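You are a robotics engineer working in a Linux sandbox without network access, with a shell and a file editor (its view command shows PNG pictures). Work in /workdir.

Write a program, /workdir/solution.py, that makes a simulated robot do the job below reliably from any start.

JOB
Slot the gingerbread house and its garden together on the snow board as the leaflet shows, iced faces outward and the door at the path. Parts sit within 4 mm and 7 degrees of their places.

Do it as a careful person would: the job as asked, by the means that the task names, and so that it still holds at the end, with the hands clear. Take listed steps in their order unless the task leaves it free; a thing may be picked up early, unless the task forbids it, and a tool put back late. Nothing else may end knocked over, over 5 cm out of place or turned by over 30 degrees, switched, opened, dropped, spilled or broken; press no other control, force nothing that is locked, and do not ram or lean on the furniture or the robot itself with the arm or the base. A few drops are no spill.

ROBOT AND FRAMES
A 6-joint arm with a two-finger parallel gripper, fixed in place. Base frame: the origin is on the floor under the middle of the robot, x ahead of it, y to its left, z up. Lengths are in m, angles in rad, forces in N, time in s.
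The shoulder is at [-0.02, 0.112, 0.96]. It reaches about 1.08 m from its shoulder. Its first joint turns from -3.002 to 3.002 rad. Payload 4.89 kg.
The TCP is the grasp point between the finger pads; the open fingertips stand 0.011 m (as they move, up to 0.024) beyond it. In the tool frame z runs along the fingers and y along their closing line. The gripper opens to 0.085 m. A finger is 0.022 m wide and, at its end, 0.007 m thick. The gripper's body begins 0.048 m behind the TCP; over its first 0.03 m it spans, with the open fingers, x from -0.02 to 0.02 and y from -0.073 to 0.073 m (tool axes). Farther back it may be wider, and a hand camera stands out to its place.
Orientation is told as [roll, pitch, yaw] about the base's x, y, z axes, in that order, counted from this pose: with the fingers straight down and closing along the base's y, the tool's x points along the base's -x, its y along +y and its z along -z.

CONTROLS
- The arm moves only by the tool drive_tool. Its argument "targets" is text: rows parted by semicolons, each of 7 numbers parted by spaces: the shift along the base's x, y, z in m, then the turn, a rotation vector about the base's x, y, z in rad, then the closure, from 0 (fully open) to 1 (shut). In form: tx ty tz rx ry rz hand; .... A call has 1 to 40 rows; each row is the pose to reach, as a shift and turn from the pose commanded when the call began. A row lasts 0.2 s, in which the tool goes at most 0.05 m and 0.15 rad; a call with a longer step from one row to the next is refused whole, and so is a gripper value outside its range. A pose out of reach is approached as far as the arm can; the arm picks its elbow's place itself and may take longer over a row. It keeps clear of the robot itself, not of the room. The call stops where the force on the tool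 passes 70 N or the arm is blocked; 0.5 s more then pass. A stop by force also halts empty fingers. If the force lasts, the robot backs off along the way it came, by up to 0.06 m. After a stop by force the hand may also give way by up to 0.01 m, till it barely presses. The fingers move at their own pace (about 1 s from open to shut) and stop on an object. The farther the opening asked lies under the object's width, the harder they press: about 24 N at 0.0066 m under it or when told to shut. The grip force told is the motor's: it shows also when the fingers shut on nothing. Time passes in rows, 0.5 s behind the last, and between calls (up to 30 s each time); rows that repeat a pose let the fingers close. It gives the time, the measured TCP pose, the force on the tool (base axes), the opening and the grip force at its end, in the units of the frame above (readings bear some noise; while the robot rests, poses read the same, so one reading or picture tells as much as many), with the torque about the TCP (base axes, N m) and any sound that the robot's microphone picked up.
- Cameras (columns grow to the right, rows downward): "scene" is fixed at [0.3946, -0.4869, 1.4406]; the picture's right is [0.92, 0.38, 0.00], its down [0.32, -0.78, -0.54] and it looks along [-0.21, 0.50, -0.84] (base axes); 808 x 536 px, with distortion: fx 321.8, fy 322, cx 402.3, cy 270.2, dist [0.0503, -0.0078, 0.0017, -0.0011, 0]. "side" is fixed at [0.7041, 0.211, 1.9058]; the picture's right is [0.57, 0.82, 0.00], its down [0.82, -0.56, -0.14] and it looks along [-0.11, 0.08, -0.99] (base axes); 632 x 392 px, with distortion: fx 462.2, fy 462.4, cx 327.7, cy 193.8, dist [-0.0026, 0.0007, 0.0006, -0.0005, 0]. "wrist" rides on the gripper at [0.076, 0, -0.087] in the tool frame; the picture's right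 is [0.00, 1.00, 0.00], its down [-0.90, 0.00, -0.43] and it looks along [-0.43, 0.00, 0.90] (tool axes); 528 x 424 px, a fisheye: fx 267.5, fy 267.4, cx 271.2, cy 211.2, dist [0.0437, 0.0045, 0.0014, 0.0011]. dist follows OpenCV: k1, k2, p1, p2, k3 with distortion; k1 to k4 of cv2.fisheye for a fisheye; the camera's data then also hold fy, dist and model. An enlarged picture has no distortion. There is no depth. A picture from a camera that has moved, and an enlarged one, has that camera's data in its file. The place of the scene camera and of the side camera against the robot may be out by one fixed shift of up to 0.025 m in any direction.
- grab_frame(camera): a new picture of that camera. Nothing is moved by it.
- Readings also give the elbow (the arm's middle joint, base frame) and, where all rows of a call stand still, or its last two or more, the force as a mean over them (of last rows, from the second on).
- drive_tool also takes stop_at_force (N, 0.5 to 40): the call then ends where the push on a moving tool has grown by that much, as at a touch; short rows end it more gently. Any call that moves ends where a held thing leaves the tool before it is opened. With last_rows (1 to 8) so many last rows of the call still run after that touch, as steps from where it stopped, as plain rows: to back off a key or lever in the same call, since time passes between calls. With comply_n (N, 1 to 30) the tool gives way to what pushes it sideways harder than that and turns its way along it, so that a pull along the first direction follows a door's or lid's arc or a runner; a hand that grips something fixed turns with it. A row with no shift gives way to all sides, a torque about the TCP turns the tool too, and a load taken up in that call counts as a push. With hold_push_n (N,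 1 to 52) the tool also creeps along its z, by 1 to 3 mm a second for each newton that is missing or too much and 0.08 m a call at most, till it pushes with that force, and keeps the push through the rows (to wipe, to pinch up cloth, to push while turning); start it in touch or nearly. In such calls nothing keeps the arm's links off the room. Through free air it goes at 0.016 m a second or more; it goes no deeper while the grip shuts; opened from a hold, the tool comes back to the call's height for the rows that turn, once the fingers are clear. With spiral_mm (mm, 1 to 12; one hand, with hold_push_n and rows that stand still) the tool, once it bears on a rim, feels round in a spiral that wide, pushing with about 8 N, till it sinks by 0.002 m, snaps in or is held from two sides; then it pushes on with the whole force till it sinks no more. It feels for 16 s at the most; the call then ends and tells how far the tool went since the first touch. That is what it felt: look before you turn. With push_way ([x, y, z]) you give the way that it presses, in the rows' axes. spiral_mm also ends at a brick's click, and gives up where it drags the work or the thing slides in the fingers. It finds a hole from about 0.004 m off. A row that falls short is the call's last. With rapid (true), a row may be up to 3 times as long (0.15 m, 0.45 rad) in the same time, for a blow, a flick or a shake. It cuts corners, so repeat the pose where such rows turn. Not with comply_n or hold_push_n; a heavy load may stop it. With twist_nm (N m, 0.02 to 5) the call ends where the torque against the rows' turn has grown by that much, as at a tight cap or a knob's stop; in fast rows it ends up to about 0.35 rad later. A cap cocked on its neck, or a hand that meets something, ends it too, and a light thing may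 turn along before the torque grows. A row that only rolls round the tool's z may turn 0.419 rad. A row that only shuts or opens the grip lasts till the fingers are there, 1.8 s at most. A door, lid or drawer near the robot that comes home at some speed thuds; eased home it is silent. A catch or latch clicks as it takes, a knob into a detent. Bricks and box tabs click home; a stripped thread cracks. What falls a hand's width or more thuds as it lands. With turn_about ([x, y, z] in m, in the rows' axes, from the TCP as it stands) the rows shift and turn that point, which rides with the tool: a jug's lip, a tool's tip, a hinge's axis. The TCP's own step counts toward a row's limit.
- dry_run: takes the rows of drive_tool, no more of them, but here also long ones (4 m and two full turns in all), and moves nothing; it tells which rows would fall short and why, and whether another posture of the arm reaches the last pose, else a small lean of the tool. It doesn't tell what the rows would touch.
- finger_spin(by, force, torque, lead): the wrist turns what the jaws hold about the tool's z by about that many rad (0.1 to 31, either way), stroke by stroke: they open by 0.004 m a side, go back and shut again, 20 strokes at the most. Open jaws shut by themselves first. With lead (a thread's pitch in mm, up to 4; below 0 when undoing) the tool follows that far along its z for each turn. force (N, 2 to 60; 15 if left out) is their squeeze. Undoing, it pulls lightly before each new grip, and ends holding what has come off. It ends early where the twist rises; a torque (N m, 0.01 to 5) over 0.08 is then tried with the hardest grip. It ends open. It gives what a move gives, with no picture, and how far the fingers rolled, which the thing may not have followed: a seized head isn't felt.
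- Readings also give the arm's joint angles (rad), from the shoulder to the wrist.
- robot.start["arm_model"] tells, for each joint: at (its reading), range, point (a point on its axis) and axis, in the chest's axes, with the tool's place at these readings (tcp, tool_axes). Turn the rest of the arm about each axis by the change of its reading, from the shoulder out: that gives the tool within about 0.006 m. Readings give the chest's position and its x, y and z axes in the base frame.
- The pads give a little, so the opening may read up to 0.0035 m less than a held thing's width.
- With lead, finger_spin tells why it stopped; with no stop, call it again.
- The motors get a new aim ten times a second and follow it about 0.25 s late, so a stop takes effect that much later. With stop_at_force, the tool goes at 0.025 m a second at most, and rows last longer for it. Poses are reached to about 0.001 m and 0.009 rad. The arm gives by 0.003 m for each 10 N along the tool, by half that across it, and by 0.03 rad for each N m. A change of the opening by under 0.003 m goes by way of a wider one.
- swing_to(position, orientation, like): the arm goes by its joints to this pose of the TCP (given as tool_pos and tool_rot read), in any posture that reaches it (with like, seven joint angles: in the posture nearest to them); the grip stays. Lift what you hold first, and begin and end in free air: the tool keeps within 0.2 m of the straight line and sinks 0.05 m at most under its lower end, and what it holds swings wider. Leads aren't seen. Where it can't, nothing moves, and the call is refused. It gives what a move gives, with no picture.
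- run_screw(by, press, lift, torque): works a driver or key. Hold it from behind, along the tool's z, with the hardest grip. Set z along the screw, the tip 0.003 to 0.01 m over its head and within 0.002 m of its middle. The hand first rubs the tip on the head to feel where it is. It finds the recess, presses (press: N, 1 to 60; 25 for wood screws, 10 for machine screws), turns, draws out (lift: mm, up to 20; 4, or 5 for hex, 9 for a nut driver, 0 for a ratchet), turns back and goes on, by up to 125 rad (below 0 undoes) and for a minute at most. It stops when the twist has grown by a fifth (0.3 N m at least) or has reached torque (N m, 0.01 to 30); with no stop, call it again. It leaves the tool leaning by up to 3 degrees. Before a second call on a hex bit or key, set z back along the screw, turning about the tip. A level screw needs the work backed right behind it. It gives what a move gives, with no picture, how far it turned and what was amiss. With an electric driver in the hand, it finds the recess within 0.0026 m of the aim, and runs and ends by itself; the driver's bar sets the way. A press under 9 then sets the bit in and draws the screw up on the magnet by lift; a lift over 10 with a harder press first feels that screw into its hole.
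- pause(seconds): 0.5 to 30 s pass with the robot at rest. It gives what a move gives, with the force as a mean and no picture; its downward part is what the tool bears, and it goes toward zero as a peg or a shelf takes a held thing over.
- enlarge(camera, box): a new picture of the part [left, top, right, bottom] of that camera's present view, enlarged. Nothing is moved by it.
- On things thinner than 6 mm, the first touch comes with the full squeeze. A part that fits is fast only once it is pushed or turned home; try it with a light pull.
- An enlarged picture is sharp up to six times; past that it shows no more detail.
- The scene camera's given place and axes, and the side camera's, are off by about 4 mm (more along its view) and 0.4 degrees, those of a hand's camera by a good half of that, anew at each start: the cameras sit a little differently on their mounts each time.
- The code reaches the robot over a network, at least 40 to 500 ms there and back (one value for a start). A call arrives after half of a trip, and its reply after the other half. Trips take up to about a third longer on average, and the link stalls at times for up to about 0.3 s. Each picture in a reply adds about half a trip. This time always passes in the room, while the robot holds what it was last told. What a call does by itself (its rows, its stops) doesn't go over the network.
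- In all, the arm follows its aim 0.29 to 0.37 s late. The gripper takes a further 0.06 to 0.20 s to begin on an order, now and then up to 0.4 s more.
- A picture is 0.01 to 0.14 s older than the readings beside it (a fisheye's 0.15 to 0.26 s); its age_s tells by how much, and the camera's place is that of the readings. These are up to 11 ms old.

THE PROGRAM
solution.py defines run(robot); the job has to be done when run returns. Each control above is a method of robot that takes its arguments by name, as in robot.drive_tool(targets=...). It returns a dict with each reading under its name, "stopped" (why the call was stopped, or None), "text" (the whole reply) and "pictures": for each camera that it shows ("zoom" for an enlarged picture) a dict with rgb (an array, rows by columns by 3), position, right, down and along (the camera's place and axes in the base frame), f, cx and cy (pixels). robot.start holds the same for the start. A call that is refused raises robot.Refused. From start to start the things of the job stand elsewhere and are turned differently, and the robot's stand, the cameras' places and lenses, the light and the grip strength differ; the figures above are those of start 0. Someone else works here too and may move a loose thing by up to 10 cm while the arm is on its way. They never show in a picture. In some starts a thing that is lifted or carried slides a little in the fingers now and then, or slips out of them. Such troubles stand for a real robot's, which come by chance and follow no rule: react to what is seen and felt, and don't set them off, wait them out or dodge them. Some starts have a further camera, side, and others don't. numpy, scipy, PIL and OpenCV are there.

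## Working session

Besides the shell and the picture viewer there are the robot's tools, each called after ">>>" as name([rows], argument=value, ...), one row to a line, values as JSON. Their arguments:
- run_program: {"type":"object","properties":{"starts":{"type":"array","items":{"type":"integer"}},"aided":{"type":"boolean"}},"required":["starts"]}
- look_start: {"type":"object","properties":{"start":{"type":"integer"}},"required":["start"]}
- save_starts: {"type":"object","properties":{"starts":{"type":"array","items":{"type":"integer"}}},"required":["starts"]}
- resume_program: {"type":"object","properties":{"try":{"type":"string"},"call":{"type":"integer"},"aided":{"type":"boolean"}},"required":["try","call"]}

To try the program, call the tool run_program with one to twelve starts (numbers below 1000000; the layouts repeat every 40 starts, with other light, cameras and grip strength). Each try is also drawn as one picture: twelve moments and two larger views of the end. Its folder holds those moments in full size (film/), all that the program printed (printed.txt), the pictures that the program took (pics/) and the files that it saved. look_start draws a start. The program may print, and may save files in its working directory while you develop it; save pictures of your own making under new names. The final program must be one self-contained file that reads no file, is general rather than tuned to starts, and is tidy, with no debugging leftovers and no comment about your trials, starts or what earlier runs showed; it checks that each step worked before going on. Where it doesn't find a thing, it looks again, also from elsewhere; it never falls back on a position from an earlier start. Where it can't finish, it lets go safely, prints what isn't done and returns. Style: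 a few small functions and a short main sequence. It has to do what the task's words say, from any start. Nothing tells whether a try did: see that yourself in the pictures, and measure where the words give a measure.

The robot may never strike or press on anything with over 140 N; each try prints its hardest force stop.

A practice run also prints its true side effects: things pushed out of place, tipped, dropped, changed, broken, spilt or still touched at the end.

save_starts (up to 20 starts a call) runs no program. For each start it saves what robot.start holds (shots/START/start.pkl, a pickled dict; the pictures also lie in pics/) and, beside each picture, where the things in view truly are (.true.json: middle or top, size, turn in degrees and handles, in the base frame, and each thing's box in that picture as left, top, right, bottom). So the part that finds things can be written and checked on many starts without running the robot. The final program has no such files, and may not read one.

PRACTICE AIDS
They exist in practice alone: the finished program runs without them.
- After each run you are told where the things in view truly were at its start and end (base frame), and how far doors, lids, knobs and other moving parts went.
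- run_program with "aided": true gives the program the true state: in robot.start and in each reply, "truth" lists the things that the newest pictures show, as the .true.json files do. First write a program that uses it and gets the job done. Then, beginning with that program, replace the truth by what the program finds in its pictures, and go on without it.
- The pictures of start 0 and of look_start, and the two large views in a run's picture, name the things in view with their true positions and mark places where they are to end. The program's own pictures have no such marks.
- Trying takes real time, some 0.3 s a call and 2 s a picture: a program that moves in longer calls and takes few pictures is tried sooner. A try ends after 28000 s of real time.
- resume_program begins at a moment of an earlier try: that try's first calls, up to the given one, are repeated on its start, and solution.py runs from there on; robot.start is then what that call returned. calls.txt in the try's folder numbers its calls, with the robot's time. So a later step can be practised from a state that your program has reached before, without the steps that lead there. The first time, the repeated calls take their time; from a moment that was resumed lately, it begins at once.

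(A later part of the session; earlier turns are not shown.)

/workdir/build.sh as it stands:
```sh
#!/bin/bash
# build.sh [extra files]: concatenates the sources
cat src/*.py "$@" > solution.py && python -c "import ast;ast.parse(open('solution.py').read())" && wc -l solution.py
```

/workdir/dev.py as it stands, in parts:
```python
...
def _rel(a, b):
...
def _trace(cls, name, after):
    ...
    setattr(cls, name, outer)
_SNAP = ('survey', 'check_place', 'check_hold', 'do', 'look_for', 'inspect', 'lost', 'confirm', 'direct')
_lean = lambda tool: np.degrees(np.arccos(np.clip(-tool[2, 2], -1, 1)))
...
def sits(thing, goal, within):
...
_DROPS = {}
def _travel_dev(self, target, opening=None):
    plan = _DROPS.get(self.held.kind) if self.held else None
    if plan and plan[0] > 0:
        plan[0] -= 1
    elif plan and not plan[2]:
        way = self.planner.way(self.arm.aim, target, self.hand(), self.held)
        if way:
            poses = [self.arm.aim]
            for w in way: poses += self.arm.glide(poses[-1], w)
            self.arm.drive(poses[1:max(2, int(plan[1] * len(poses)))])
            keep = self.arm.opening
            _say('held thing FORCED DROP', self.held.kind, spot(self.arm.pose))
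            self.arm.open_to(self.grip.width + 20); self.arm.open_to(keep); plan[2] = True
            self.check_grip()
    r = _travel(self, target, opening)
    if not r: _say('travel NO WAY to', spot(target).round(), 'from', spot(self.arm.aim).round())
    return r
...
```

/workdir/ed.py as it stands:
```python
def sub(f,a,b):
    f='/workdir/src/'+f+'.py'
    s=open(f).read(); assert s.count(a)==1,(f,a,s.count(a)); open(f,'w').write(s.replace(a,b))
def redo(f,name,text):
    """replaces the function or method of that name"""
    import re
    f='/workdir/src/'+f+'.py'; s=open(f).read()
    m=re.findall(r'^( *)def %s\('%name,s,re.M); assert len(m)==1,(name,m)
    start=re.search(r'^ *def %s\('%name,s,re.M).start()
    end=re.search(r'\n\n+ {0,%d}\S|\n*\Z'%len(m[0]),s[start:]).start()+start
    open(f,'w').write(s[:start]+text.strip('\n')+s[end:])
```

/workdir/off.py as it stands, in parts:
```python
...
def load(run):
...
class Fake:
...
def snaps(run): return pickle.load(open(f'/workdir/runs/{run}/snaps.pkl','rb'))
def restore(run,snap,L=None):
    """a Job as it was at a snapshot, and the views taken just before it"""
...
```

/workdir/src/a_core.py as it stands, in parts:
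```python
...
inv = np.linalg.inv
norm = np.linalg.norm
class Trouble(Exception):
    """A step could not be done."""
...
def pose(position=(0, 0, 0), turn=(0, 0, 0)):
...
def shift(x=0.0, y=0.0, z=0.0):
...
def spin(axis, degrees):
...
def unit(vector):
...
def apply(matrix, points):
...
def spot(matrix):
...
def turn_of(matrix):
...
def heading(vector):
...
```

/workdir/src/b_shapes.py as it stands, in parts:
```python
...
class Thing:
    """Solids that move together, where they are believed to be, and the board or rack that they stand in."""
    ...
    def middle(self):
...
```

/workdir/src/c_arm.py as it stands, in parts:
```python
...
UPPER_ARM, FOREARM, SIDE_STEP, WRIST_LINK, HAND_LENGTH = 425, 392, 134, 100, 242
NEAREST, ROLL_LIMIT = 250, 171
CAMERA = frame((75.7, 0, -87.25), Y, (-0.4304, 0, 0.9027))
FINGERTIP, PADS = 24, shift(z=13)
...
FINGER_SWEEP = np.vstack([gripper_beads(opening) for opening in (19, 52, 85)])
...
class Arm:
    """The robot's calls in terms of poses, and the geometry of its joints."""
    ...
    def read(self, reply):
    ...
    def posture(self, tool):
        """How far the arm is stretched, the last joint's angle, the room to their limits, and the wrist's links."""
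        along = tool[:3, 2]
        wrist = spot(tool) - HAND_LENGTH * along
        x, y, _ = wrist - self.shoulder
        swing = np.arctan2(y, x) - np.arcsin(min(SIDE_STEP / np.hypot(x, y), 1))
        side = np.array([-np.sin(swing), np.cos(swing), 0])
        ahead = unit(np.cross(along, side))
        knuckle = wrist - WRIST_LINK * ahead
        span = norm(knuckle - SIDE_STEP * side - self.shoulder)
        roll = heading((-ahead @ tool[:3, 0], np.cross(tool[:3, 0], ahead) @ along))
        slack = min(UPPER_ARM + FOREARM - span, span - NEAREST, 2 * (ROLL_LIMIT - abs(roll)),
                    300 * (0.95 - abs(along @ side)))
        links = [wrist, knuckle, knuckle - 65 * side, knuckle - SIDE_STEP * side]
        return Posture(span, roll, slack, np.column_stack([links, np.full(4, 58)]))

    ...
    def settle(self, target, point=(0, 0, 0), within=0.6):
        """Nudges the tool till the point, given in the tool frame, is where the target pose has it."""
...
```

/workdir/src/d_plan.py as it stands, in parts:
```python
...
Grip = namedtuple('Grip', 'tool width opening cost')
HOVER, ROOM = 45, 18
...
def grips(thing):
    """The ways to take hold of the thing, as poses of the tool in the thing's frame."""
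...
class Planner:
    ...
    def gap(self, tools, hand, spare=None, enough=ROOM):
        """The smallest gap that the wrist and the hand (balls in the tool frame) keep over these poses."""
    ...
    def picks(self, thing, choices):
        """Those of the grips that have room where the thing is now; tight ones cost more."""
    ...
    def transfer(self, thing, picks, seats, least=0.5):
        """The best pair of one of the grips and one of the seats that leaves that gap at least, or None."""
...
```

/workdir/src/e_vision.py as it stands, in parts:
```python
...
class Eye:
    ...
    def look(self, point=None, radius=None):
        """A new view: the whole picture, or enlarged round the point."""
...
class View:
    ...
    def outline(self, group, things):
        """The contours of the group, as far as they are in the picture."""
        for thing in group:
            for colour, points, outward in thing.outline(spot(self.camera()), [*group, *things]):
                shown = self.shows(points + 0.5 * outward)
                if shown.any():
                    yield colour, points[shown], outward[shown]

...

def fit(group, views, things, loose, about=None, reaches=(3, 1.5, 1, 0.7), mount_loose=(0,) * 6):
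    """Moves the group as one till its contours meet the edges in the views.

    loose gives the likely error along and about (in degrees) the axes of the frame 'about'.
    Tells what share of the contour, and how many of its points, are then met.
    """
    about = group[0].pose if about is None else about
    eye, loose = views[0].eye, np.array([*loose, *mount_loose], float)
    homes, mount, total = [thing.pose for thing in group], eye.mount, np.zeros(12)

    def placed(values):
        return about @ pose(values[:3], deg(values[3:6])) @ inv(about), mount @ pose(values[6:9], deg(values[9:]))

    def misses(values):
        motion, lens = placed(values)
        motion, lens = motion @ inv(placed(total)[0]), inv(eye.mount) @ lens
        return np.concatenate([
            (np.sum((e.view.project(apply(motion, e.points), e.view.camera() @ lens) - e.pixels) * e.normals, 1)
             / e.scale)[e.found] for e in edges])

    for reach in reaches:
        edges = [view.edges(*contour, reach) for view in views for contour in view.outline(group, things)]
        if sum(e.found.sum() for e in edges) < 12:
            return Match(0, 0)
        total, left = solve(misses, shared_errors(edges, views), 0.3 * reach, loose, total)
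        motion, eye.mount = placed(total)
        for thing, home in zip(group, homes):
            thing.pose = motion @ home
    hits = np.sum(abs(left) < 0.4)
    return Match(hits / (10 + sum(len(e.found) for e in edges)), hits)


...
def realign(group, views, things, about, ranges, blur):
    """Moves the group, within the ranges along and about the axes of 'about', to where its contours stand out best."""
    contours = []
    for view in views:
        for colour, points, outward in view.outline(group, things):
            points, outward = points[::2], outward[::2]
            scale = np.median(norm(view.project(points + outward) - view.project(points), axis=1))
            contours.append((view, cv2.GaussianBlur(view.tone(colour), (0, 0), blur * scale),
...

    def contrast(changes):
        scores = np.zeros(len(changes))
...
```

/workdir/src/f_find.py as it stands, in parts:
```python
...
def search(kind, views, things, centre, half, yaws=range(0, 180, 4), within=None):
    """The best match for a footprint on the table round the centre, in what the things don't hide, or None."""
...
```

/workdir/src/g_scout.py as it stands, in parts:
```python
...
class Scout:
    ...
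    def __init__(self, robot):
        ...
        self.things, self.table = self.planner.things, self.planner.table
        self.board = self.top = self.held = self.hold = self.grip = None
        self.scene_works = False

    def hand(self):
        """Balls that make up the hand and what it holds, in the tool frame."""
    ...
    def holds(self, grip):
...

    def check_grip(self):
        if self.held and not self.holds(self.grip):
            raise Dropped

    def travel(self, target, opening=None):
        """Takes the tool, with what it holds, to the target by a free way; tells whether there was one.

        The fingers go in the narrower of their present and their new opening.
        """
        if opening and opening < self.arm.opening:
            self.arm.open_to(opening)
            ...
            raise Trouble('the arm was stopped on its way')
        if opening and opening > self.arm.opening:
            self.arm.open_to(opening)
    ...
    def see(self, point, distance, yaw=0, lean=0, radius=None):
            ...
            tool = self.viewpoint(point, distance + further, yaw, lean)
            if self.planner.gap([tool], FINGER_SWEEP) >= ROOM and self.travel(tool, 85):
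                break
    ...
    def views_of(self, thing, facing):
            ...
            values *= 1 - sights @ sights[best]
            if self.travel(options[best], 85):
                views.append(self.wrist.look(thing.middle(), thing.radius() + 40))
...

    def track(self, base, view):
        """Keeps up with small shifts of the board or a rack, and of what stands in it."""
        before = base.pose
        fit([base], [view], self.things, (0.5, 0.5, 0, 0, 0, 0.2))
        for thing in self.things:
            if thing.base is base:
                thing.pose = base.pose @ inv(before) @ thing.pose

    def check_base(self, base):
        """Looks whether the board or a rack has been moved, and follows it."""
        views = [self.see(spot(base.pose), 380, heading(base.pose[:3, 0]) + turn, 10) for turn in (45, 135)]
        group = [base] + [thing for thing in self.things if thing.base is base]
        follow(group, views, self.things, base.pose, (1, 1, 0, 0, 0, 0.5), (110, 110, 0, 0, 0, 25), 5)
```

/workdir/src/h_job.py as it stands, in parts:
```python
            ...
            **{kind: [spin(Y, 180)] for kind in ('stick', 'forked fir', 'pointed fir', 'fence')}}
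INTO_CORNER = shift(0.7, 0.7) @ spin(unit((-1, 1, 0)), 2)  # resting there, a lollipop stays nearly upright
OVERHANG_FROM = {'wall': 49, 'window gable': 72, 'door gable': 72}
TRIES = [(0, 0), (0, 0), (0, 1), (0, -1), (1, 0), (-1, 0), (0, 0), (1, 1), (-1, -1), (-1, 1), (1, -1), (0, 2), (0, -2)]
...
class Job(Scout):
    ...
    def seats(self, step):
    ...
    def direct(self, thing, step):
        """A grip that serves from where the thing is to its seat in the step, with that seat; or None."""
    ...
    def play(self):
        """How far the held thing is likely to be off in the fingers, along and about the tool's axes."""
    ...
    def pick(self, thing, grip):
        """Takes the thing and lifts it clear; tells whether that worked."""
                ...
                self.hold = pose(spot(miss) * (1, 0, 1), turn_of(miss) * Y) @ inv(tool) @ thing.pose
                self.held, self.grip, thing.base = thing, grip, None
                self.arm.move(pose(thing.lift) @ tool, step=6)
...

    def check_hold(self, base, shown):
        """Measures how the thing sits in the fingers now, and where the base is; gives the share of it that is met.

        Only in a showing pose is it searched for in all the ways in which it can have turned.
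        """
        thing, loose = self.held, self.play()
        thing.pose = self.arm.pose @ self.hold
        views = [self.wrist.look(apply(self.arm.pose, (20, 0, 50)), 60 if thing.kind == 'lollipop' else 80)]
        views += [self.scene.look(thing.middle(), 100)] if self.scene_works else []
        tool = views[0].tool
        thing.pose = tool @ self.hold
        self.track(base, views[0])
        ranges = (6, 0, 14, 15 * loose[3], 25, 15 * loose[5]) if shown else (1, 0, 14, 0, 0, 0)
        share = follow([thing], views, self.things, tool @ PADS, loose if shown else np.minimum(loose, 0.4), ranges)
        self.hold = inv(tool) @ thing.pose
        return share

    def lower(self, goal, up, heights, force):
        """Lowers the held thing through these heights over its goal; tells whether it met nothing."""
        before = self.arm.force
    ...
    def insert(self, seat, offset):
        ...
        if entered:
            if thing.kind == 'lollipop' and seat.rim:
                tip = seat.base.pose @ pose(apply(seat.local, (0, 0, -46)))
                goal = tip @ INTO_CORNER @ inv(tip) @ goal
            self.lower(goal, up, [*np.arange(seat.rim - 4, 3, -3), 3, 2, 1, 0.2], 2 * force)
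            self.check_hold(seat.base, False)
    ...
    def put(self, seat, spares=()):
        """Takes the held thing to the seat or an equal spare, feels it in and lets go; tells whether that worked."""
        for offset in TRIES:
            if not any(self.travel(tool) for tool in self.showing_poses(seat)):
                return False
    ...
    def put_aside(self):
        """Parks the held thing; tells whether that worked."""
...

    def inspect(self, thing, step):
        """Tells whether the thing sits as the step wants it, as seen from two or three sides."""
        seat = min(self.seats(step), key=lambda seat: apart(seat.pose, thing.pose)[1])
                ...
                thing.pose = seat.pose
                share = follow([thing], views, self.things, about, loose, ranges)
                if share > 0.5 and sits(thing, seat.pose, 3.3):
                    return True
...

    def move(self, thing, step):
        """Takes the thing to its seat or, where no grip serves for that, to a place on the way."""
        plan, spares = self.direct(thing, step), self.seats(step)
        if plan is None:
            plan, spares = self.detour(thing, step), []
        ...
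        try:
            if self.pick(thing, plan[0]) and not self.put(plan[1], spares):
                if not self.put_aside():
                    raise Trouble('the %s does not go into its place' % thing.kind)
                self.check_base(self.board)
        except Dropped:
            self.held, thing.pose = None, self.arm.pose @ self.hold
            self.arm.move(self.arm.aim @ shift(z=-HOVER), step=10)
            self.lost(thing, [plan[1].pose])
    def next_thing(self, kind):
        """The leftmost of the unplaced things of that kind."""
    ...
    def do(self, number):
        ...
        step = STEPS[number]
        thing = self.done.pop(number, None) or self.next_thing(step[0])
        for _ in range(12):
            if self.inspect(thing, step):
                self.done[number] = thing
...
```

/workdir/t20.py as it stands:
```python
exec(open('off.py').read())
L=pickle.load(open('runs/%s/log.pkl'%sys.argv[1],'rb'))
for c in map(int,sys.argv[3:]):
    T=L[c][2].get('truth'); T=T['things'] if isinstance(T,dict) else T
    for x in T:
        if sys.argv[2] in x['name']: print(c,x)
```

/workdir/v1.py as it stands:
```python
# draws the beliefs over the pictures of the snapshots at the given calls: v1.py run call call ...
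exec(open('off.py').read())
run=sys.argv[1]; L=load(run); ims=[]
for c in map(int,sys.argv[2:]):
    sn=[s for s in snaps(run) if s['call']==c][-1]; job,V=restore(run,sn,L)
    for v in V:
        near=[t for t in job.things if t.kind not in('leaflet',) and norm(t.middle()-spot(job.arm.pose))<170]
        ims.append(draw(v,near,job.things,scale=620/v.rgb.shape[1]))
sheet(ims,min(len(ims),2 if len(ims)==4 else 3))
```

View /workdir/tmp_m.png

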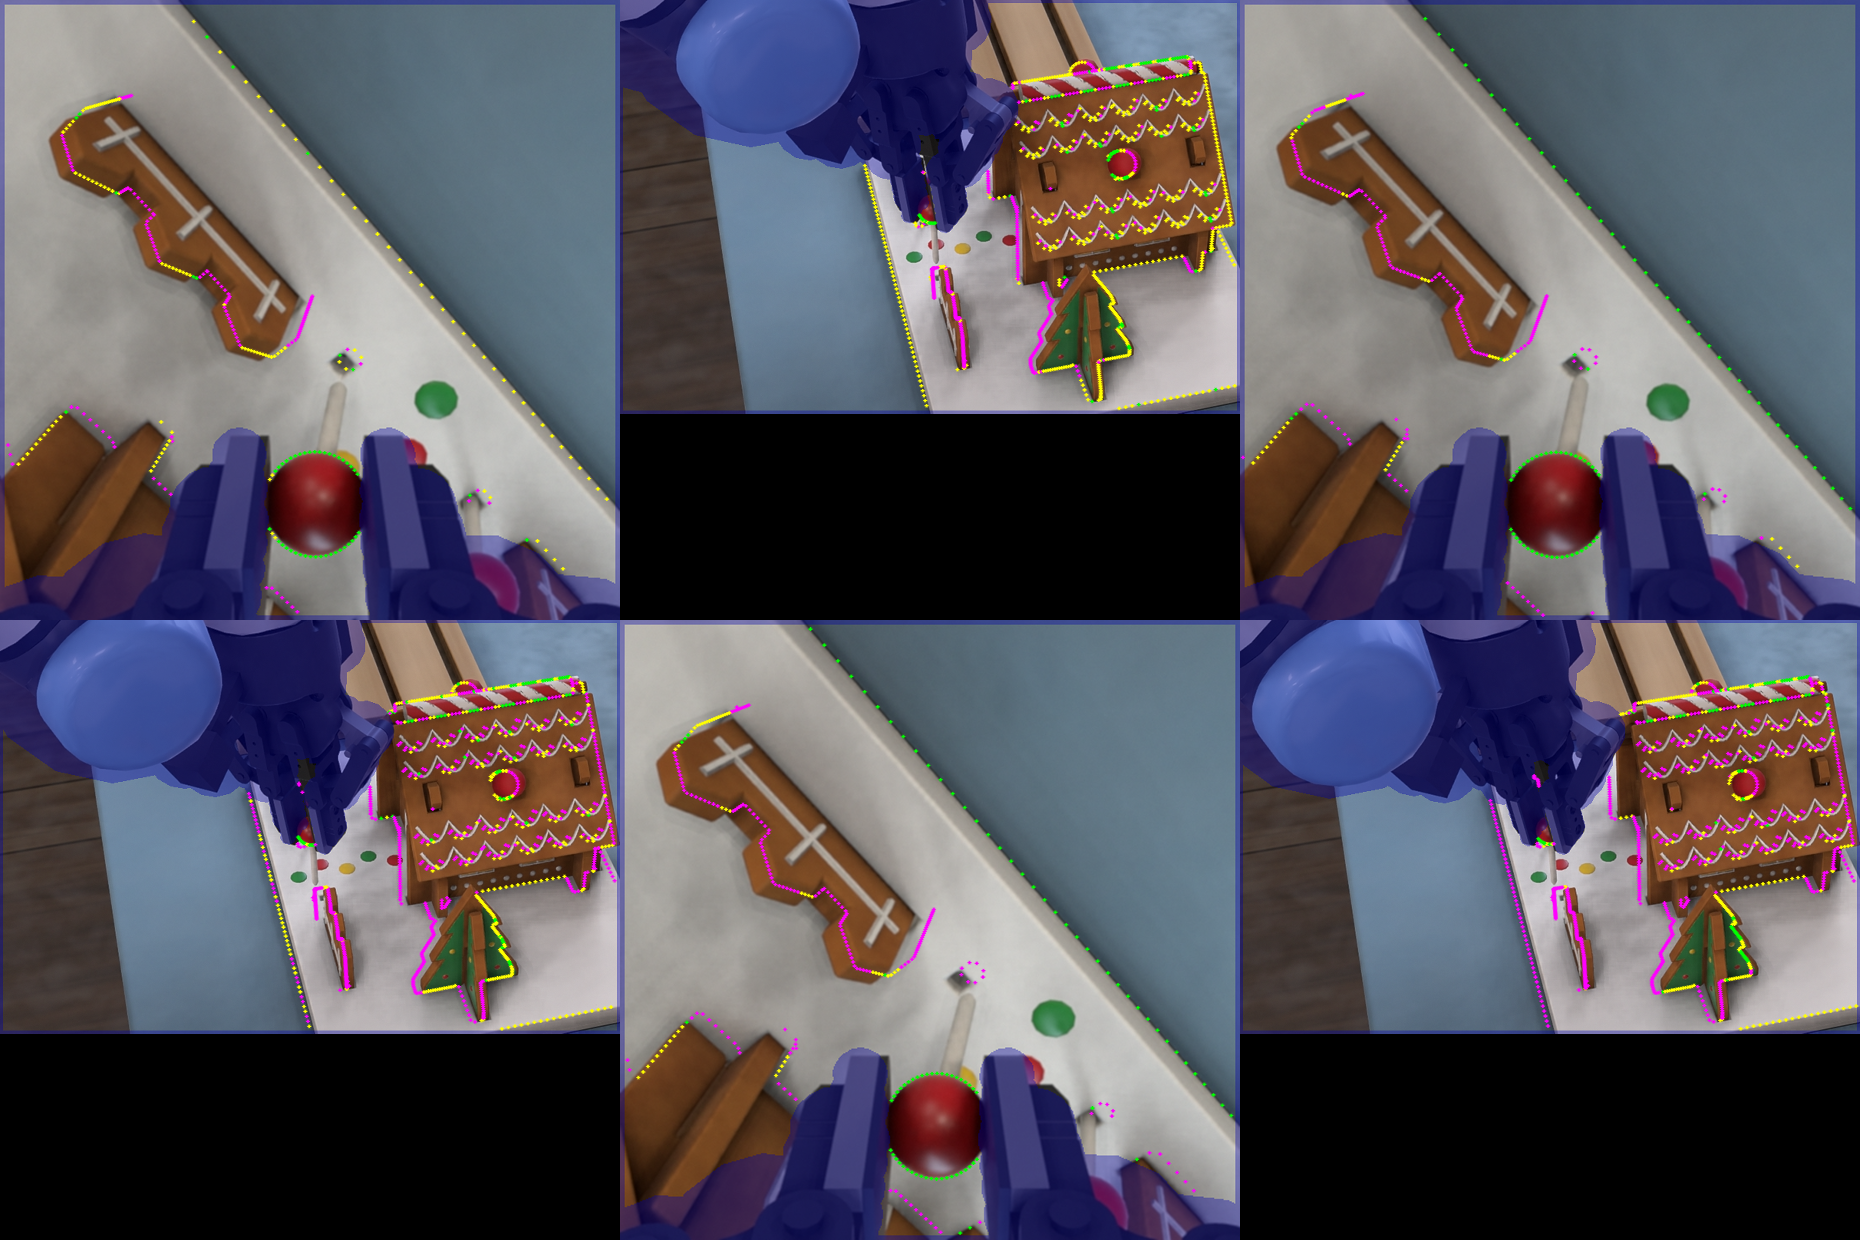

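```bash
cd /workdir && python v1.py 019_start13 40 44; python t20.py 019_start13 wall 39 43 52 | cut -c1-200 | grep -v "0.791, 0.001"
```

```text
39 {'name': 'gingerbread side wall', 'centre': [0.773, 0.314, 0.87], 'size': [0.128, 0.007, 0.074], 'yaw': 45.0, 'tilt': 0, 'foot_top_z': [0.833, 0.907]}
43 {'name': 'gingerbread side wall', 'centre': [0.774, 0.312, 0.809], 'size': [0.128, 0.007, 0.074], 'yaw': -180.0, 'tilt': 2, 'foot_top_z': [0.772, 0.846]}
52 {'name': 'gingerbread side wall', 'centre': [0.773, 0.312, 0.793], 'size': [0.128, 0.007, 0.074], 'yaw': -180.0, 'tilt': 2, 'foot_top_z': [0.756, 0.83]}
```

View /workdir/tmp_m.png

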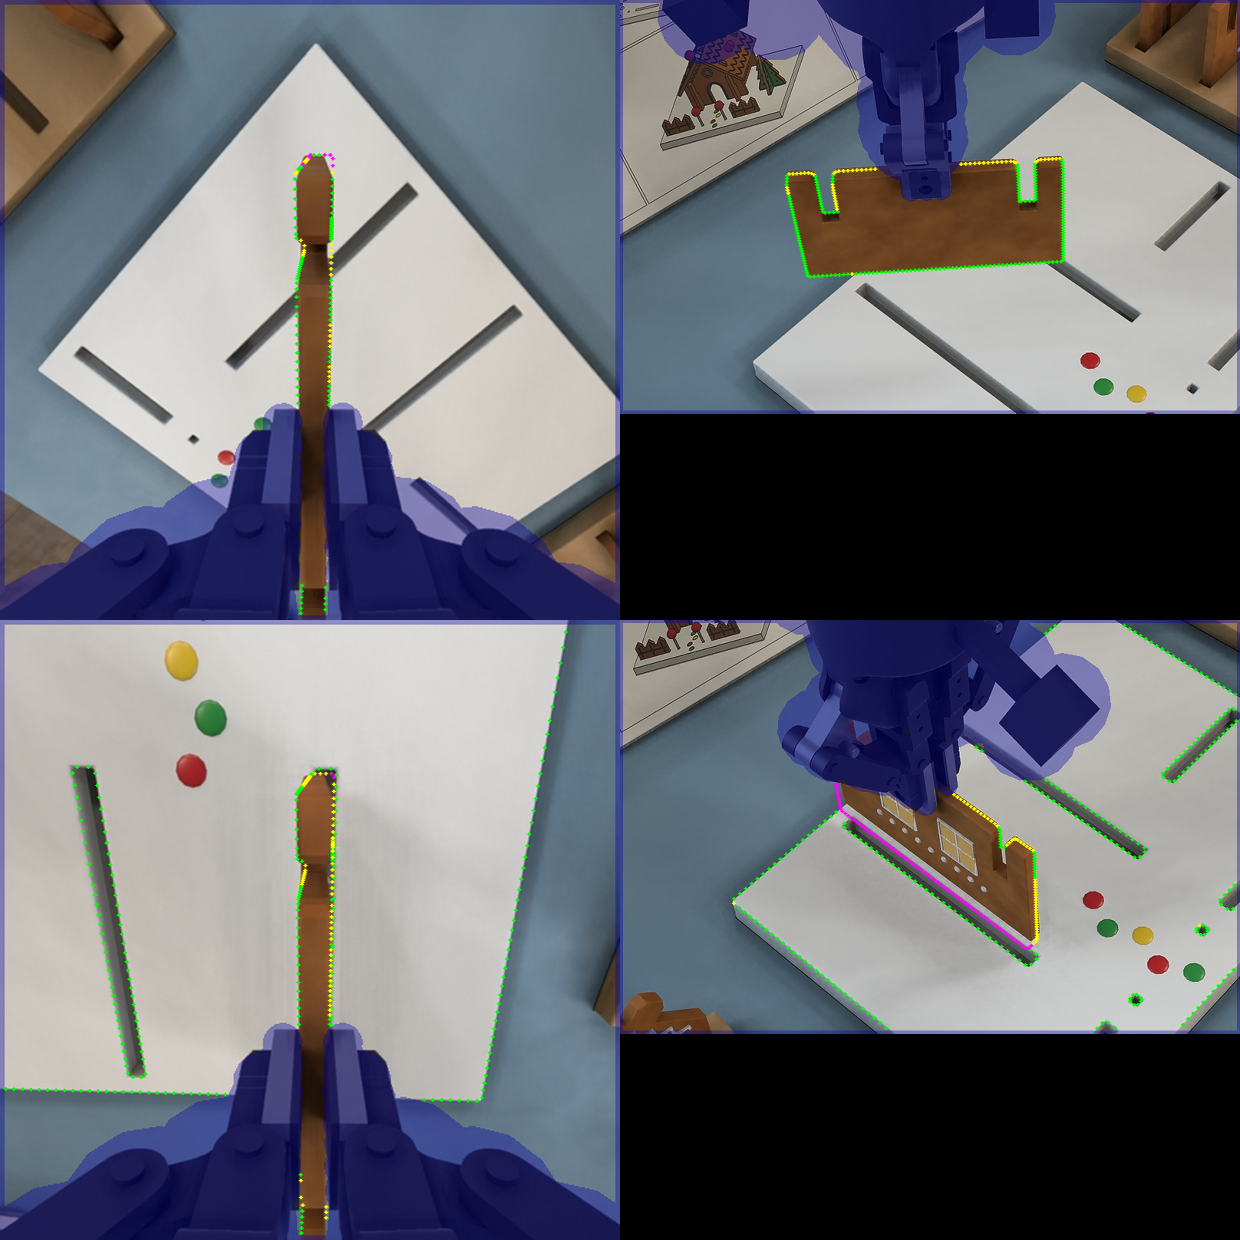

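```bash
cd /workdir && python - <<'E'
import pickle
L=pickle.load(open('runs/019_start13/log.pkl','rb'))
print(L[175][2]['text']); print(L[175][1]['targets'].split(';')[-8:])
m=L[0][2]['arm_model']; print({k:m[k] for k in ('at','range')})
E
ls runs/019_start13/film | tail -4
```

```text
time_s: 357.4
tool_pos: [0.4683, 0.2511, 0.8041]
tool_rot: [-1.292, 0.099, 1.595]
ft_force: [0.4, 0.6, 0.4]
ft_torque: [0.03, -0.01, 0.02]
grip_width: 0.0194
gripper_force: 0.1
joint angles: [0.511, 1.127, 0.0, 2.375, 4.758, 2.065, -1.518]
elbow: [0.3907, 0.1943, 1.1434]
out of reach, approached as far as the arm can: row 17 (row 17: joint 4 at its end (1 is at the shoulder); short by 0.005 m and 0.07 rad)
joints allow a turn about the tool's z of: [4.538, -1.396]
chest position: [0.0, -0.0, 0.9599]
chest axes: [[1.0, 0.0, 0.0], [0.0, 1.0, 0.0], [0.0, 0.0, 1.0]]
[' -0.07823 -0.00008 0.00252 -0.03405 -1.43035 0.04328 0.77647', ' -0.08345 -0.00009 0.00252 -0.01592 -1.50066 0.02168 0.77647', ' -0.08866 -0.00009 0.00252 0.00246 -1.56315 0.00257 0.77647', ' -0.08866 -0.00009 0.00252 0.00246 -1.56315 0.00257 0.77647', ' -0.08866 -0.00009 0.00252 0.00246 -1.56315 0.00257 0.77647', ' -0.08866 -0.00009 -0.02748 0.00246 -1.56315 0.00257 0.77647', ' -0.08866 -0.00009 -0.05748 0.00246 -1.56315 0.00257 0.77647', ' -0.08866 -0.00009 -0.05748 0.00246 -1.56315 0.00257 0.77647']
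{'at': [-0.4873, -0.2817, 0.0, 2.10347, 1.82335, 1.57184, -0.48887], 'range': [[-2.96706, 2.96706], [-1.65806, 1.95477], [0.0, 0.0], [0.03491, 2.86234], [-1.15192, 4.76475], [-2.96706, 2.96706], [-3.05433, 3.05433]]}
08_226s.png
09_267s.png
10_318s.png
11_359s.png
```

```bash
cd /workdir && python - <<'E'
exec(open('ed.py').read())
sub('c_arm',"NEAREST, ROLL_LIMIT = 250, 171","NEAREST, ROLL_LIMIT, BEND_LIMIT = 250, 171, 269")
sub('c_arm',"""        span = norm(knuckle - SIDE_STEP * side - self.shoulder)
""","""        reach, outward = knuckle - SIDE_STEP * side - self.shoulder, np.cross(side, Z)
        span = norm(reach)
        bend = (heading((reach[2], reach @ outward)) + heading((ahead @ outward, ahead[2]))
                + np.degrees(np.arccos(np.clip((span ** 2 + FOREARM ** 2 - UPPER_ARM ** 2) / (2 * span * FOREARM), -1, 1))))
""")
sub('c_arm',"""2 * (ROLL_LIMIT - abs(roll)),
                    300""","""2 * (ROLL_LIMIT - abs(roll)),
                    3 * (BEND_LIMIT - bend), 300""")
# fit with a start, follow anchored
sub('e_vision','''reaches=(3, 1.5, 1, 0.7), mount_loose=(0,) * 6):
    """Moves the group as one till its contours meet the edges in the views.

    loose gives the likely error along and about (in degrees) the axes of the frame 'about'.''','''reaches=(3, 1.5, 1, 0.7), mount_loose=(0,) * 6, start=(0,) * 6):
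    """Moves the group as one till its contours meet the edges in the views.

    loose gives the likely error, and start a first guess, along and about (in degrees) the axes of the frame 'about'.''')
sub('e_vision',"homes, mount, total = [thing.pose for thing in group], eye.mount, np.zeros(12)","homes, mount, total = [thing.pose for thing in group], eye.mount, np.pad(np.array(start, float), (0, 6))")
sub('e_vision',"""    for reach in reaches:
        edges =""","""    def adopt(values):
        motion, eye.mount = placed(values)
        for thing, home in zip(group, homes):
            thing.pose = motion @ home

    adopt(total)
    for reach in reaches:
        edges =""")
sub('e_vision',"""        motion, eye.mount = placed(total)
        for thing, home in zip(group, homes):
            thing.pose = motion @ home
    hits""","""        adopt(total)
    hits""")
sub('e_vision','''    """Moves the group, within the ranges along and about the axes of 'about', to where its contours stand out best."""''','''    """The change, within the ranges along and about the axes of 'about', by which the contours stand out best."""''')
sub('e_vision',"""    for thing in group:
        thing.pose = about @ best @ inv(about) @ thing.pose
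""","""    return [*spot(best), *np.degrees(turn_of(best))]
""")
redo('e_vision','follow','''
def follow(group, views, things, about, loose, searches, blur=1.2):
    """Fits the group where it is believed to be, or where a search within given ranges meets clearly more of it.

    Returns the share of the contour that is met.
    """
    homes, others = [thing.pose for thing in group], [thing for thing in things if thing not in group]
    match = fit(group, views, others, loose, about)
    for ranges in searches:
        rivals = [Thing(thing.kind, home) for thing, home in zip(group, homes)]
        rival = fit(rivals, views, others, np.maximum(loose, np.divide(ranges, 3)), about, (2.5 * blur, 3, 1.5, 1, 0.7),
                    start=realign(rivals, views, others, about, ranges, blur))
        if rival.hits > 1.03 * match.hits + 5 and rival.share > match.share + 0.02:
            match = rival
            for thing, better in zip(group, rivals):
                thing.pose = better.pose
    return match.share
''')
sub('g_scout',"(110, 110, 0, 0, 0, 25), 5)","[(110, 110, 0, 0, 0, 25)], 5)\n        self.anchors[base] = base.pose")
sub('g_scout',"""        self.board = self.top = self.held = self.hold = self.grip = None
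        self.scene_works = False
""","""        self.board = self.top = self.held = self.hold = self.first_hold = self.grip = None
        self.scene_works, self.anchors = False, {}
""")
redo('g_scout','check_grip','''
    def check_grip(self):
        if self.held:
            self.held.pose = self.arm.pose @ self.hold
            if not self.holds(self.grip):
                raise Dropped
''')
sub('g_scout',"""        The fingers go in the narrower of their present and their new opening.
        \"\"\"
        if opening and opening < self.arm.opening:""","""        Empty fingers go in the narrower of their present and their new opening.
        \"\"\"
        opening = self.arm.opening if self.held else opening
        if opening < self.arm.opening:""")
sub('g_scout',"if opening and opening > self.arm.opening","if opening > self.arm.opening")
sub('g_scout',"def travel(self, target, opening=None)","def travel(self, target, opening=85)")
sub('g_scout',"if self.planner.gap([tool], FINGER_SWEEP) >= ROOM and self.travel(tool, 85):","if self.planner.gap([tool], np.vstack([FINGER_SWEEP, self.hand()]), self.held) >= ROOM and self.travel(tool):")
sub('g_scout',"self.travel(options[best], 85)","self.travel(options[best])")
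redo('g_scout','track','''
    def track(self, base, view):
        """Makes up for the slight error with which the base, and what stands in it, appears in this view."""
        before, base.pose = base.pose, self.anchors.setdefault(base, base.pose)
        match = fit([base], [view], self.things, (0.4, 0.4, 0, 0, 0, 0.15), reaches=(1.5, 1, 0.7))
        for thing in self.things:
            if thing.base is base:
                thing.pose = base.pose @ inv(before) @ thing.pose
        return match
''')
redo('h_job','check_hold','''
    def check_hold(self, base, shown):
        """Measures how the thing sits in the fingers now, and where the base is; gives the share of it that is met.

        It may have slid at any time. Only in a showing pose is it searched for in all the ways that it can turn.
        """
        thing, loose, searches = self.held, self.play(), [(1, 0, 14, 0, 0, 0)]
        views = [self.wrist.look(apply(self.arm.pose, (20, 0, 50)), 60 if thing.kind == 'lollipop' else 80)]
        views += [self.scene.look(thing.middle(), 100)] if self.scene_works else []
        tool = views[0].tool
        thing.pose = tool @ self.hold
        self.track(base, views[0])
        if shown:
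            thing.pose = tool @ self.first_hold
            searches.append((6, 0, 14, 15 * loose[3], 25, 15 * loose[5]))
        share = follow([thing], views, self.things, tool @ PADS, loose if shown else np.minimum(loose, 0.4), searches)
        self.hold = inv(tool) @ thing.pose
        return share
''')
sub('h_job',"self.held, self.grip, thing.base = thing, grip, None","self.held, self.first_hold, self.grip, thing.base = thing, self.hold, grip, None")
sub('h_job',"share = follow([thing], views, self.things, about, loose, ranges)","share = follow([thing], views, self.things, about, loose, [ranges])")
sub('h_job',"""            if thing.kind == 'lollipop' and seat.rim:
                tip = seat.base.pose @ pose(apply(seat.local, (0, 0, -46)))
                goal = tip @ INTO_CORNER @ inv(tip) @ goal
""","")
sub('h_job',"INTO_CORNER = shift(0.7, 0.7) @ spin(unit((-1, 1, 0)), 2)  # resting there, a lollipop stays nearly upright\n","")
sub('h_job','''    def move(self, thing, step):''','''    def straighten(self, thing, seat):
        """Pushes a lollipop that leans in its hole just past upright, where the rim holds it; tells whether it could."""
        lean = unit(thing.pose[:3, 2] * (1, 1, 0))
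        choices = [grip for grip in grips(thing) if abs((thing.pose @ grip.tool)[:3, 1] @ lean) > 0.99]
        past = pose(spot(seat.pose) - spot(thing.pose) - PAST_UPRIGHT * lean)
        pushed = seat._replace(local=inv(self.board.pose) @ pose(-5 * lean) @ past @ thing.pose)
        grip, _ = self.planner.transfer(thing, self.planner.picks(thing, choices), [pushed]) or (None, None)
        if grip is None or not self.travel(thing.pose @ grip.tool @ shift(z=-HOVER), grip.opening):
            return False
        tool = thing.pose @ grip.tool
        if self.arm.move(tool, step=6, stop_at_force=4):
            end = pose(lean * (grip.width - self.arm.width) / 2) @ past @ tool
            self.arm.move(end, step=2)
            self.arm.settle(end, within=0.4)
            self.arm.move(past @ tool, step=3)
        self.arm.move(self.arm.aim @ shift(z=-HOVER), step=10)
        return True

    def move(self, thing, step):''')
sub('h_job',"""        plan, spares = self.direct(thing, step), self.seats(step)
""","""        if thing.kind == 'lollipop' and thing.base and self.straighten(thing, self.seats(step)[0]):
            return
        plan, spares = self.direct(thing, step), self.seats(step)
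""")
sub('h_job',"OVERHANG_FROM =","PAST_UPRIGHT = 1.8\nOVERHANG_FROM =")
sub('h_job',"""            self.held, thing.pose = None, self.arm.pose @ self.hold
""","""            self.held = None
""")
E
sed -i 's/def _travel_dev(self, target, opening=None)/def _travel_dev(self, target, opening=85)/' dev.py
cat >> dev.py <<'E'
_trace(Job, 'straighten', lambda j, a, r, b: 'held thing %s' % r)
_trace(Job, 'track', lambda j, a, r, b: '%s %s at %s' % (a[0].kind, np.round(r, 2), _rel(j.anchors[a[0]], a[0].pose)))
E
./build.sh dev.py; cat t25.py; python - <<'E'
exec(open('/workdir/off.py').read())
L=pickle.load(open('runs/019_start13/log.pkl','rb'))
arm=Arm(Fake(L)); arm.read(L[175][2]); print(arm.posture(arm.pose)[:3], 'expected slack',3*(269-np.degrees(4.758)))
E
```

```text
1797 solution.py
# replays the check_hold / inspect fits of runs with the present code
exec(open('off.py').read())
from collections import defaultdict
kind=sys.argv[1]
for run in sys.argv[2:]:
    L=load(run); S=snaps(run); out=[]; prev=None
    for s in S:
        if s['label']=='check_hold' and s['things'][s['held']][0]==kind:
            job,V=restore(run,s,L); t=job.held; tool=V[0].tool
            if prev is None or prev[0]!=s['held']: prev=(s['held'],s['hold'])
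            t.pose=tool@prev[1]; t0=time.time()
            m=follow([t],V,job.things,tool@PADS,job.play(),(4,0,12,20,25,20) if kind=='lollipop' else (6,0,14,0,20,0))
            d=inv(prev[1])@inv(tool)@t.pose
            T=L[s['call']][2]['truth']; T=T['things'] if isinstance(T,dict) else T
            c=t.middle() if kind!='lollipop' else apply(t.pose,(0,0,-18.5))
            x=min([x for x in T if kind.split()[-1] in x['name']],key=lambda x:norm(1000*np.array(x['centre'])-c))
            print(run[4:],s['call'],'met %.2f'%m,spot(d).round(1),np.degrees(turn_of(d)).round(1),'err',(c-1000*np.array(x['centre'])).round(1),'tilt %.1f'%np.degrees(np.arccos(t.pose[2,2])),x['tilt'],'%.1fs'%(time.time()-t0))
            prev=(s['held'],inv(tool)@t.pose)
(np.float64(306.97819370455966), np.float64(-87.08721107562494), np.float64(-10.82955356653406)) expected slack -10.839956769737057
```

```bash
cd /workdir && cat > t25.py <<'E'
# replays check_hold of runs with the present code: t25.py kind run...
exec(open('off.py').read())
kind=sys.argv[1]
for run in sys.argv[2:]:
    L=load(run); S=snaps(run); place=None; hold=None; n=0
    for s in S:
        if s['label']=='check_place': place=s; hold=None
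        if s['label']=='check_hold' and kind in s['things'][s['held']][0]:
            job,V=restore(run,s,L); t=job.held
            if hold is None:
                i=next(i for i in range(place['call'],s['call']) if L[i][2].get('gripper_force',0)>1.5)
                a=Arm(Fake(L)); a.read(L[i][2]); first=hold=inv(a.pose)@place['things'][s['held']][1]; w=a.width; n=0
            job.first_hold,job.hold,job.grip=first,hold,Grip(None,w,0,0)
            job.wrist.look=lambda *a:V[0]; job.scene.look=lambda *a:V[1]
            job.anchors[job.board]=S[0]['things'][0][1]
            shown=n==0 or t.middle()[2]>s.get('lastz',0)+1e9 or (t.middle()[2]>prevz+25); prevz=t.middle()[2]; n+=1
            t0=time.process_time(); m=job.check_hold(job.board,shown); d=inv(first)@job.hold; hold=job.hold
            T=L[s['call']][2]['truth']; T=T['things'] if isinstance(T,dict) else T
            c=apply(t.pose,(0,0,-18.5)) if t.kind=='lollipop' else apply(t.pose,(0,0,12)) if t.kind=='roof' else t.middle()
            x=min([x for x in T if kind.split()[-1] in x['name']],key=lambda x:norm(1000*np.array(x['centre'])-c))
            print(run[4:],s['call'],'S' if shown else ' ','met %.2f'%m,spot(d).round(1),np.degrees(turn_of(d)).round(1),'err',(c-1000*np.array(x['centre'])).round(1),'tilt',x['tilt'],'%.1fs'%(time.process_time()-t0),'board',spot(inv(job.anchors[job.board])@job.board.pose)[:2].round(1))
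E
python t25.py wall 019_start13 | head -8; python t25.py lollipop 019_start5 | head -24
```

```text
start13 40 S met 0.86 [-0.1 -6.8 -0.2] [-0.   0.1 -0.2] err [ 0.5 -0.4  0.7] tilt 0 1.8s board [-0.1  0.1]
start13 44   met 0.79 [-0.2 -6.1 -0.4] [ 0.1  0.1 -0.2] err [0.5 0.4 0.9] tilt 2 0.8s board [-0.1  0.1]
start13 53   met 0.90 [-0.3 -6.1 -0.6] [ 0.2  0.1 -0.1] err [0.6 0.  1. ] tilt 2 0.7s board [-0.1 -0. ]
start13 58 S met 0.83 [-0.  -6.3 -0.2] [-0.   0.1 -0.2] err [ 0.  -0.2  0.5] tilt 1 1.3s board [-0.3 -0.2]
start13 62   met 0.77 [ 0.  -6.  -0.4] [ 0.1  0.1 -0.1] err [ 0.4 -0.2  0.9] tilt 2 0.9s board [-0.1  0.1]
start13 73 S met 0.82 [-0.  -6.5 -0.2] [-0.   0.1 -0.2] err [ 0.  -0.4  0.1] tilt 0 1.6s board [-0.2 -0. ]
start13 77   met 0.66 [ 0.  -6.5 -0.3] [ 0.   0.1 -0.1] err [-0.   0.5  0.2] tilt 2 0.9s board [-0.2  0.2]
start13 83   met 0.81 [-0.  -6.3 -0.6] [ 0.1  0.1 -0.1] err [0.8 0.  0.7] tilt 2 0.9s board [-0.2  0.2]
start5 301 S met 0.77 [-0.2  0.3 -0.1] [0.2 0.6 1.8] err [0.4 0.9 0.7] tilt 1 2.1s board [-0.1  0.1]
start5 304   met 0.77 [-0.2  0.4 -0.2] [0.2 0.7 1.9] err [ 0.3 -0.   0.3] tilt 0 0.8s board [0.4 0.5]
start5 313   met 0.70 [-0.1  0.5 -0.2] [0.2 0.7 2. ] err [ 1.1 -1.1  1.2] tilt 5 0.8s board [0.2 0.5]
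start5 334 S met 0.85 [-0.6  0.1 -0.2] [-0.   0.7  0.3] err [ 0.   0.4 -0.4] tilt 66 1.5s board [-0.   0.1]
start5 337   met 0.67 [-0.9  0.1 -0.1] [-0.   0.7  0.3] err [0.4 0.  0.6] tilt 1 1.0s board [-0.   0.4]
start5 346   met 0.60 [-1.1  0.1 -0.1] [0.1 0.7 0.4] err [ 1.9 -0.7  1. ] tilt 5 0.8s board [0.  0.1]
start5 437 S met 0.84 [0.1 0.4 0. ] [0.4 1.  0.4] err [-0.4 -0.6  0.3] tilt 1 1.6s board [-0.   0.2]
start5 440   met 0.85 [0.2 0.4 0. ] [0.3 1.1 0.4] err [-0.3  0.4  0.4] tilt 1 0.7s board [-0.1 -0.4]
start5 449   met 0.64 [0.1 0.5 0. ] [0.3 1.1 0.4] err [-0.3 -0.7  1.2] tilt 3 0.6s board [-0.  -0.5]
start5 475 S met 0.85 [-0.1 -0.2 -0.5] [ 1.2 -0.2 -0. ] err [0.5 0.3 1.1] tilt 4 1.2s board [-0.   0.3]
start5 479   met 0.83 [-0.  -0.2 -0.4] [ 1.4 -0.2 -0. ] err [-0.8 -0.4  0.2] tilt 1 0.6s board [ 0.3 -0.4]
start5 485   met 0.80 [-0.  -0.2 -0.4] [ 1.3 -0.2 -0. ] err [-0.6 -0.8  1.4] tilt 3 0.6s board [-0.  -0.3]
start5 505 S met 0.84 [ 0.2  0.7 -0.4] [1.4 0.  0. ] err [-0.1 -0.3  0.7] tilt 1 1.2s board [-0.   0.4]
start5 508   met 0.85 [ 0.2  0.8 -0.5] [1.4 0.  0. ] err [-0.2  0.5  1.2] tilt 1 0.7s board [0.1 0.2]
start5 513   met 0.64 [ 0.2  0.8 -0.5] [1.4 0.  0. ] err [-0.   0.3  1.4] tilt 2 0.6s board [0.1 0.2]
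start5 540 S met 0.93 [0.3 0.2 0.1] [ 0.3 -1.9 -0.1] err [ 0.8 -0.3  0.4] tilt 7 1.2s board [-0.   0.4]
start5 544   met 0.84 [0.3 0.3 0.1] [ 0.3 -1.9 -0.1] err [-0.4  0.1  0.4] tilt 0 0.6s board [-0. -0.]
start5 552   met 0.89 [0.3 0.2 0.1] [ 0.2 -1.8 -0.1] err [ 0.2 -0.2 -0. ] tilt 6 0.8s board [-0.   0.2]
start5 556   met 0.82 [0.4 0.3 0.1] [ 0.2 -1.9 -0.1] err [-0.1  1.1 -0.2] tilt 0 0.7s board [-0.1 -0.2]
start5 567   met 0.90 [0.3 0.3 0.1] [-0.  -1.5 -0.1] err [ 0.1 -0.6  0.7] tilt 7 0.8s board [-0.   0.3]
start5 571   met 0.83 [0.4 0.3 0.1] [-0.  -1.5 -0.1] err [0.5 0.2 0.3] tilt 0 0.7s board [-0.1 -0. ]
start5 578   met 0.85 [0.3 0.2 0.2] [-0.3 -1.3 -0.1] err [-0.3 -0.6  0.7] tilt 7 0.9s board [-0.   0.3]
start5 582   met 0.79 [0.4 0.3 0.2] [-0.3 -1.3 -0.1] err [ 0.4  1.3 -0.4] tilt 0 0.8s board [-0.1 -0.2]
start5 593   met 0.82 [0.3 0.2 0.3] [-0.4 -0.9 -0.1] err [ 0.2 -1.2  0.1] tilt 8 0.8s board [-0.   0.1]
```

```bash
cd /workdir && python - <<'E'
exec(open('ed.py').read())
sub('h_job','''    def inspect(self, thing, step):
        """Tells whether the thing sits as the step wants it, as seen from two or three sides."""''','''    def inspect(self, thing, step, within):
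        """Tells whether the thing sits that near to where the step wants it, as seen from two or three sides."""''')
sub('h_job',"sits(thing, seat.pose, 3.3)","sits(thing, seat.pose, within)")
sub('h_job',"""        thing = self.done.pop(number, None) or self.next_thing(step[0])
        for _ in range(12):
            if self.inspect(thing, step):""","""        within = 2.7 if step[0] == 'lollipop' and number not in self.done else 3.3
        thing = self.done.pop(number, None) or self.next_thing(step[0])
        for _ in range(12):
            if self.inspect(thing, step, within):""")
sub('h_job',"""        for offset in TRIES:
""","""        for number, offset in enumerate(TRIES):
            if number % 4 == 3 and seat.base is not self.table:
                self.check_base(seat.base)
""")
sub('h_job',"""            if self.pick(thing, plan[0]) and not self.put(plan[1], spares):
                if not self.put_aside():
                    raise Trouble('the %s does not go into its place' % thing.kind)
                self.check_base(self.board)
""","""            if self.pick(thing, plan[0]) and not self.put(plan[1], spares) and not self.put_aside():
                raise Trouble('the %s does not go into its place' % thing.kind)
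""")
E
sed -i "s/^_FORCE, _FORCE_COUNT = .*/_FORCE, _FORCE_COUNT = ['wall','window gable','door gable','roof','stick','forked fir','pointed fir','lollipop','fence'], 2/" dev.py; ./build.sh dev.py
cat > sm.py <<'E'
# short summary of runs: sm.py prefix
import sys,glob,re
for d in sorted(glob.glob('/workdir/runs/%s_start*'%sys.argv[1]),key=lambda d:int(d.split('start')[1])):
    if len(sys.argv)>2 and d.split('start')[1] not in sys.argv[2:]: continue
    print('==',d.split('/')[-1])
    for l in open(d+'/trace.txt'):
        if re.search(r'FORCED|lost|confirm False|detour|NO WAY|put False|put True on (table|rack)|straighten|sits False|check_place False|close_on False|check_base|left the tool|crash',l): print('  ',l.strip()[:175])
E
```

```text
1798 solution.py
```

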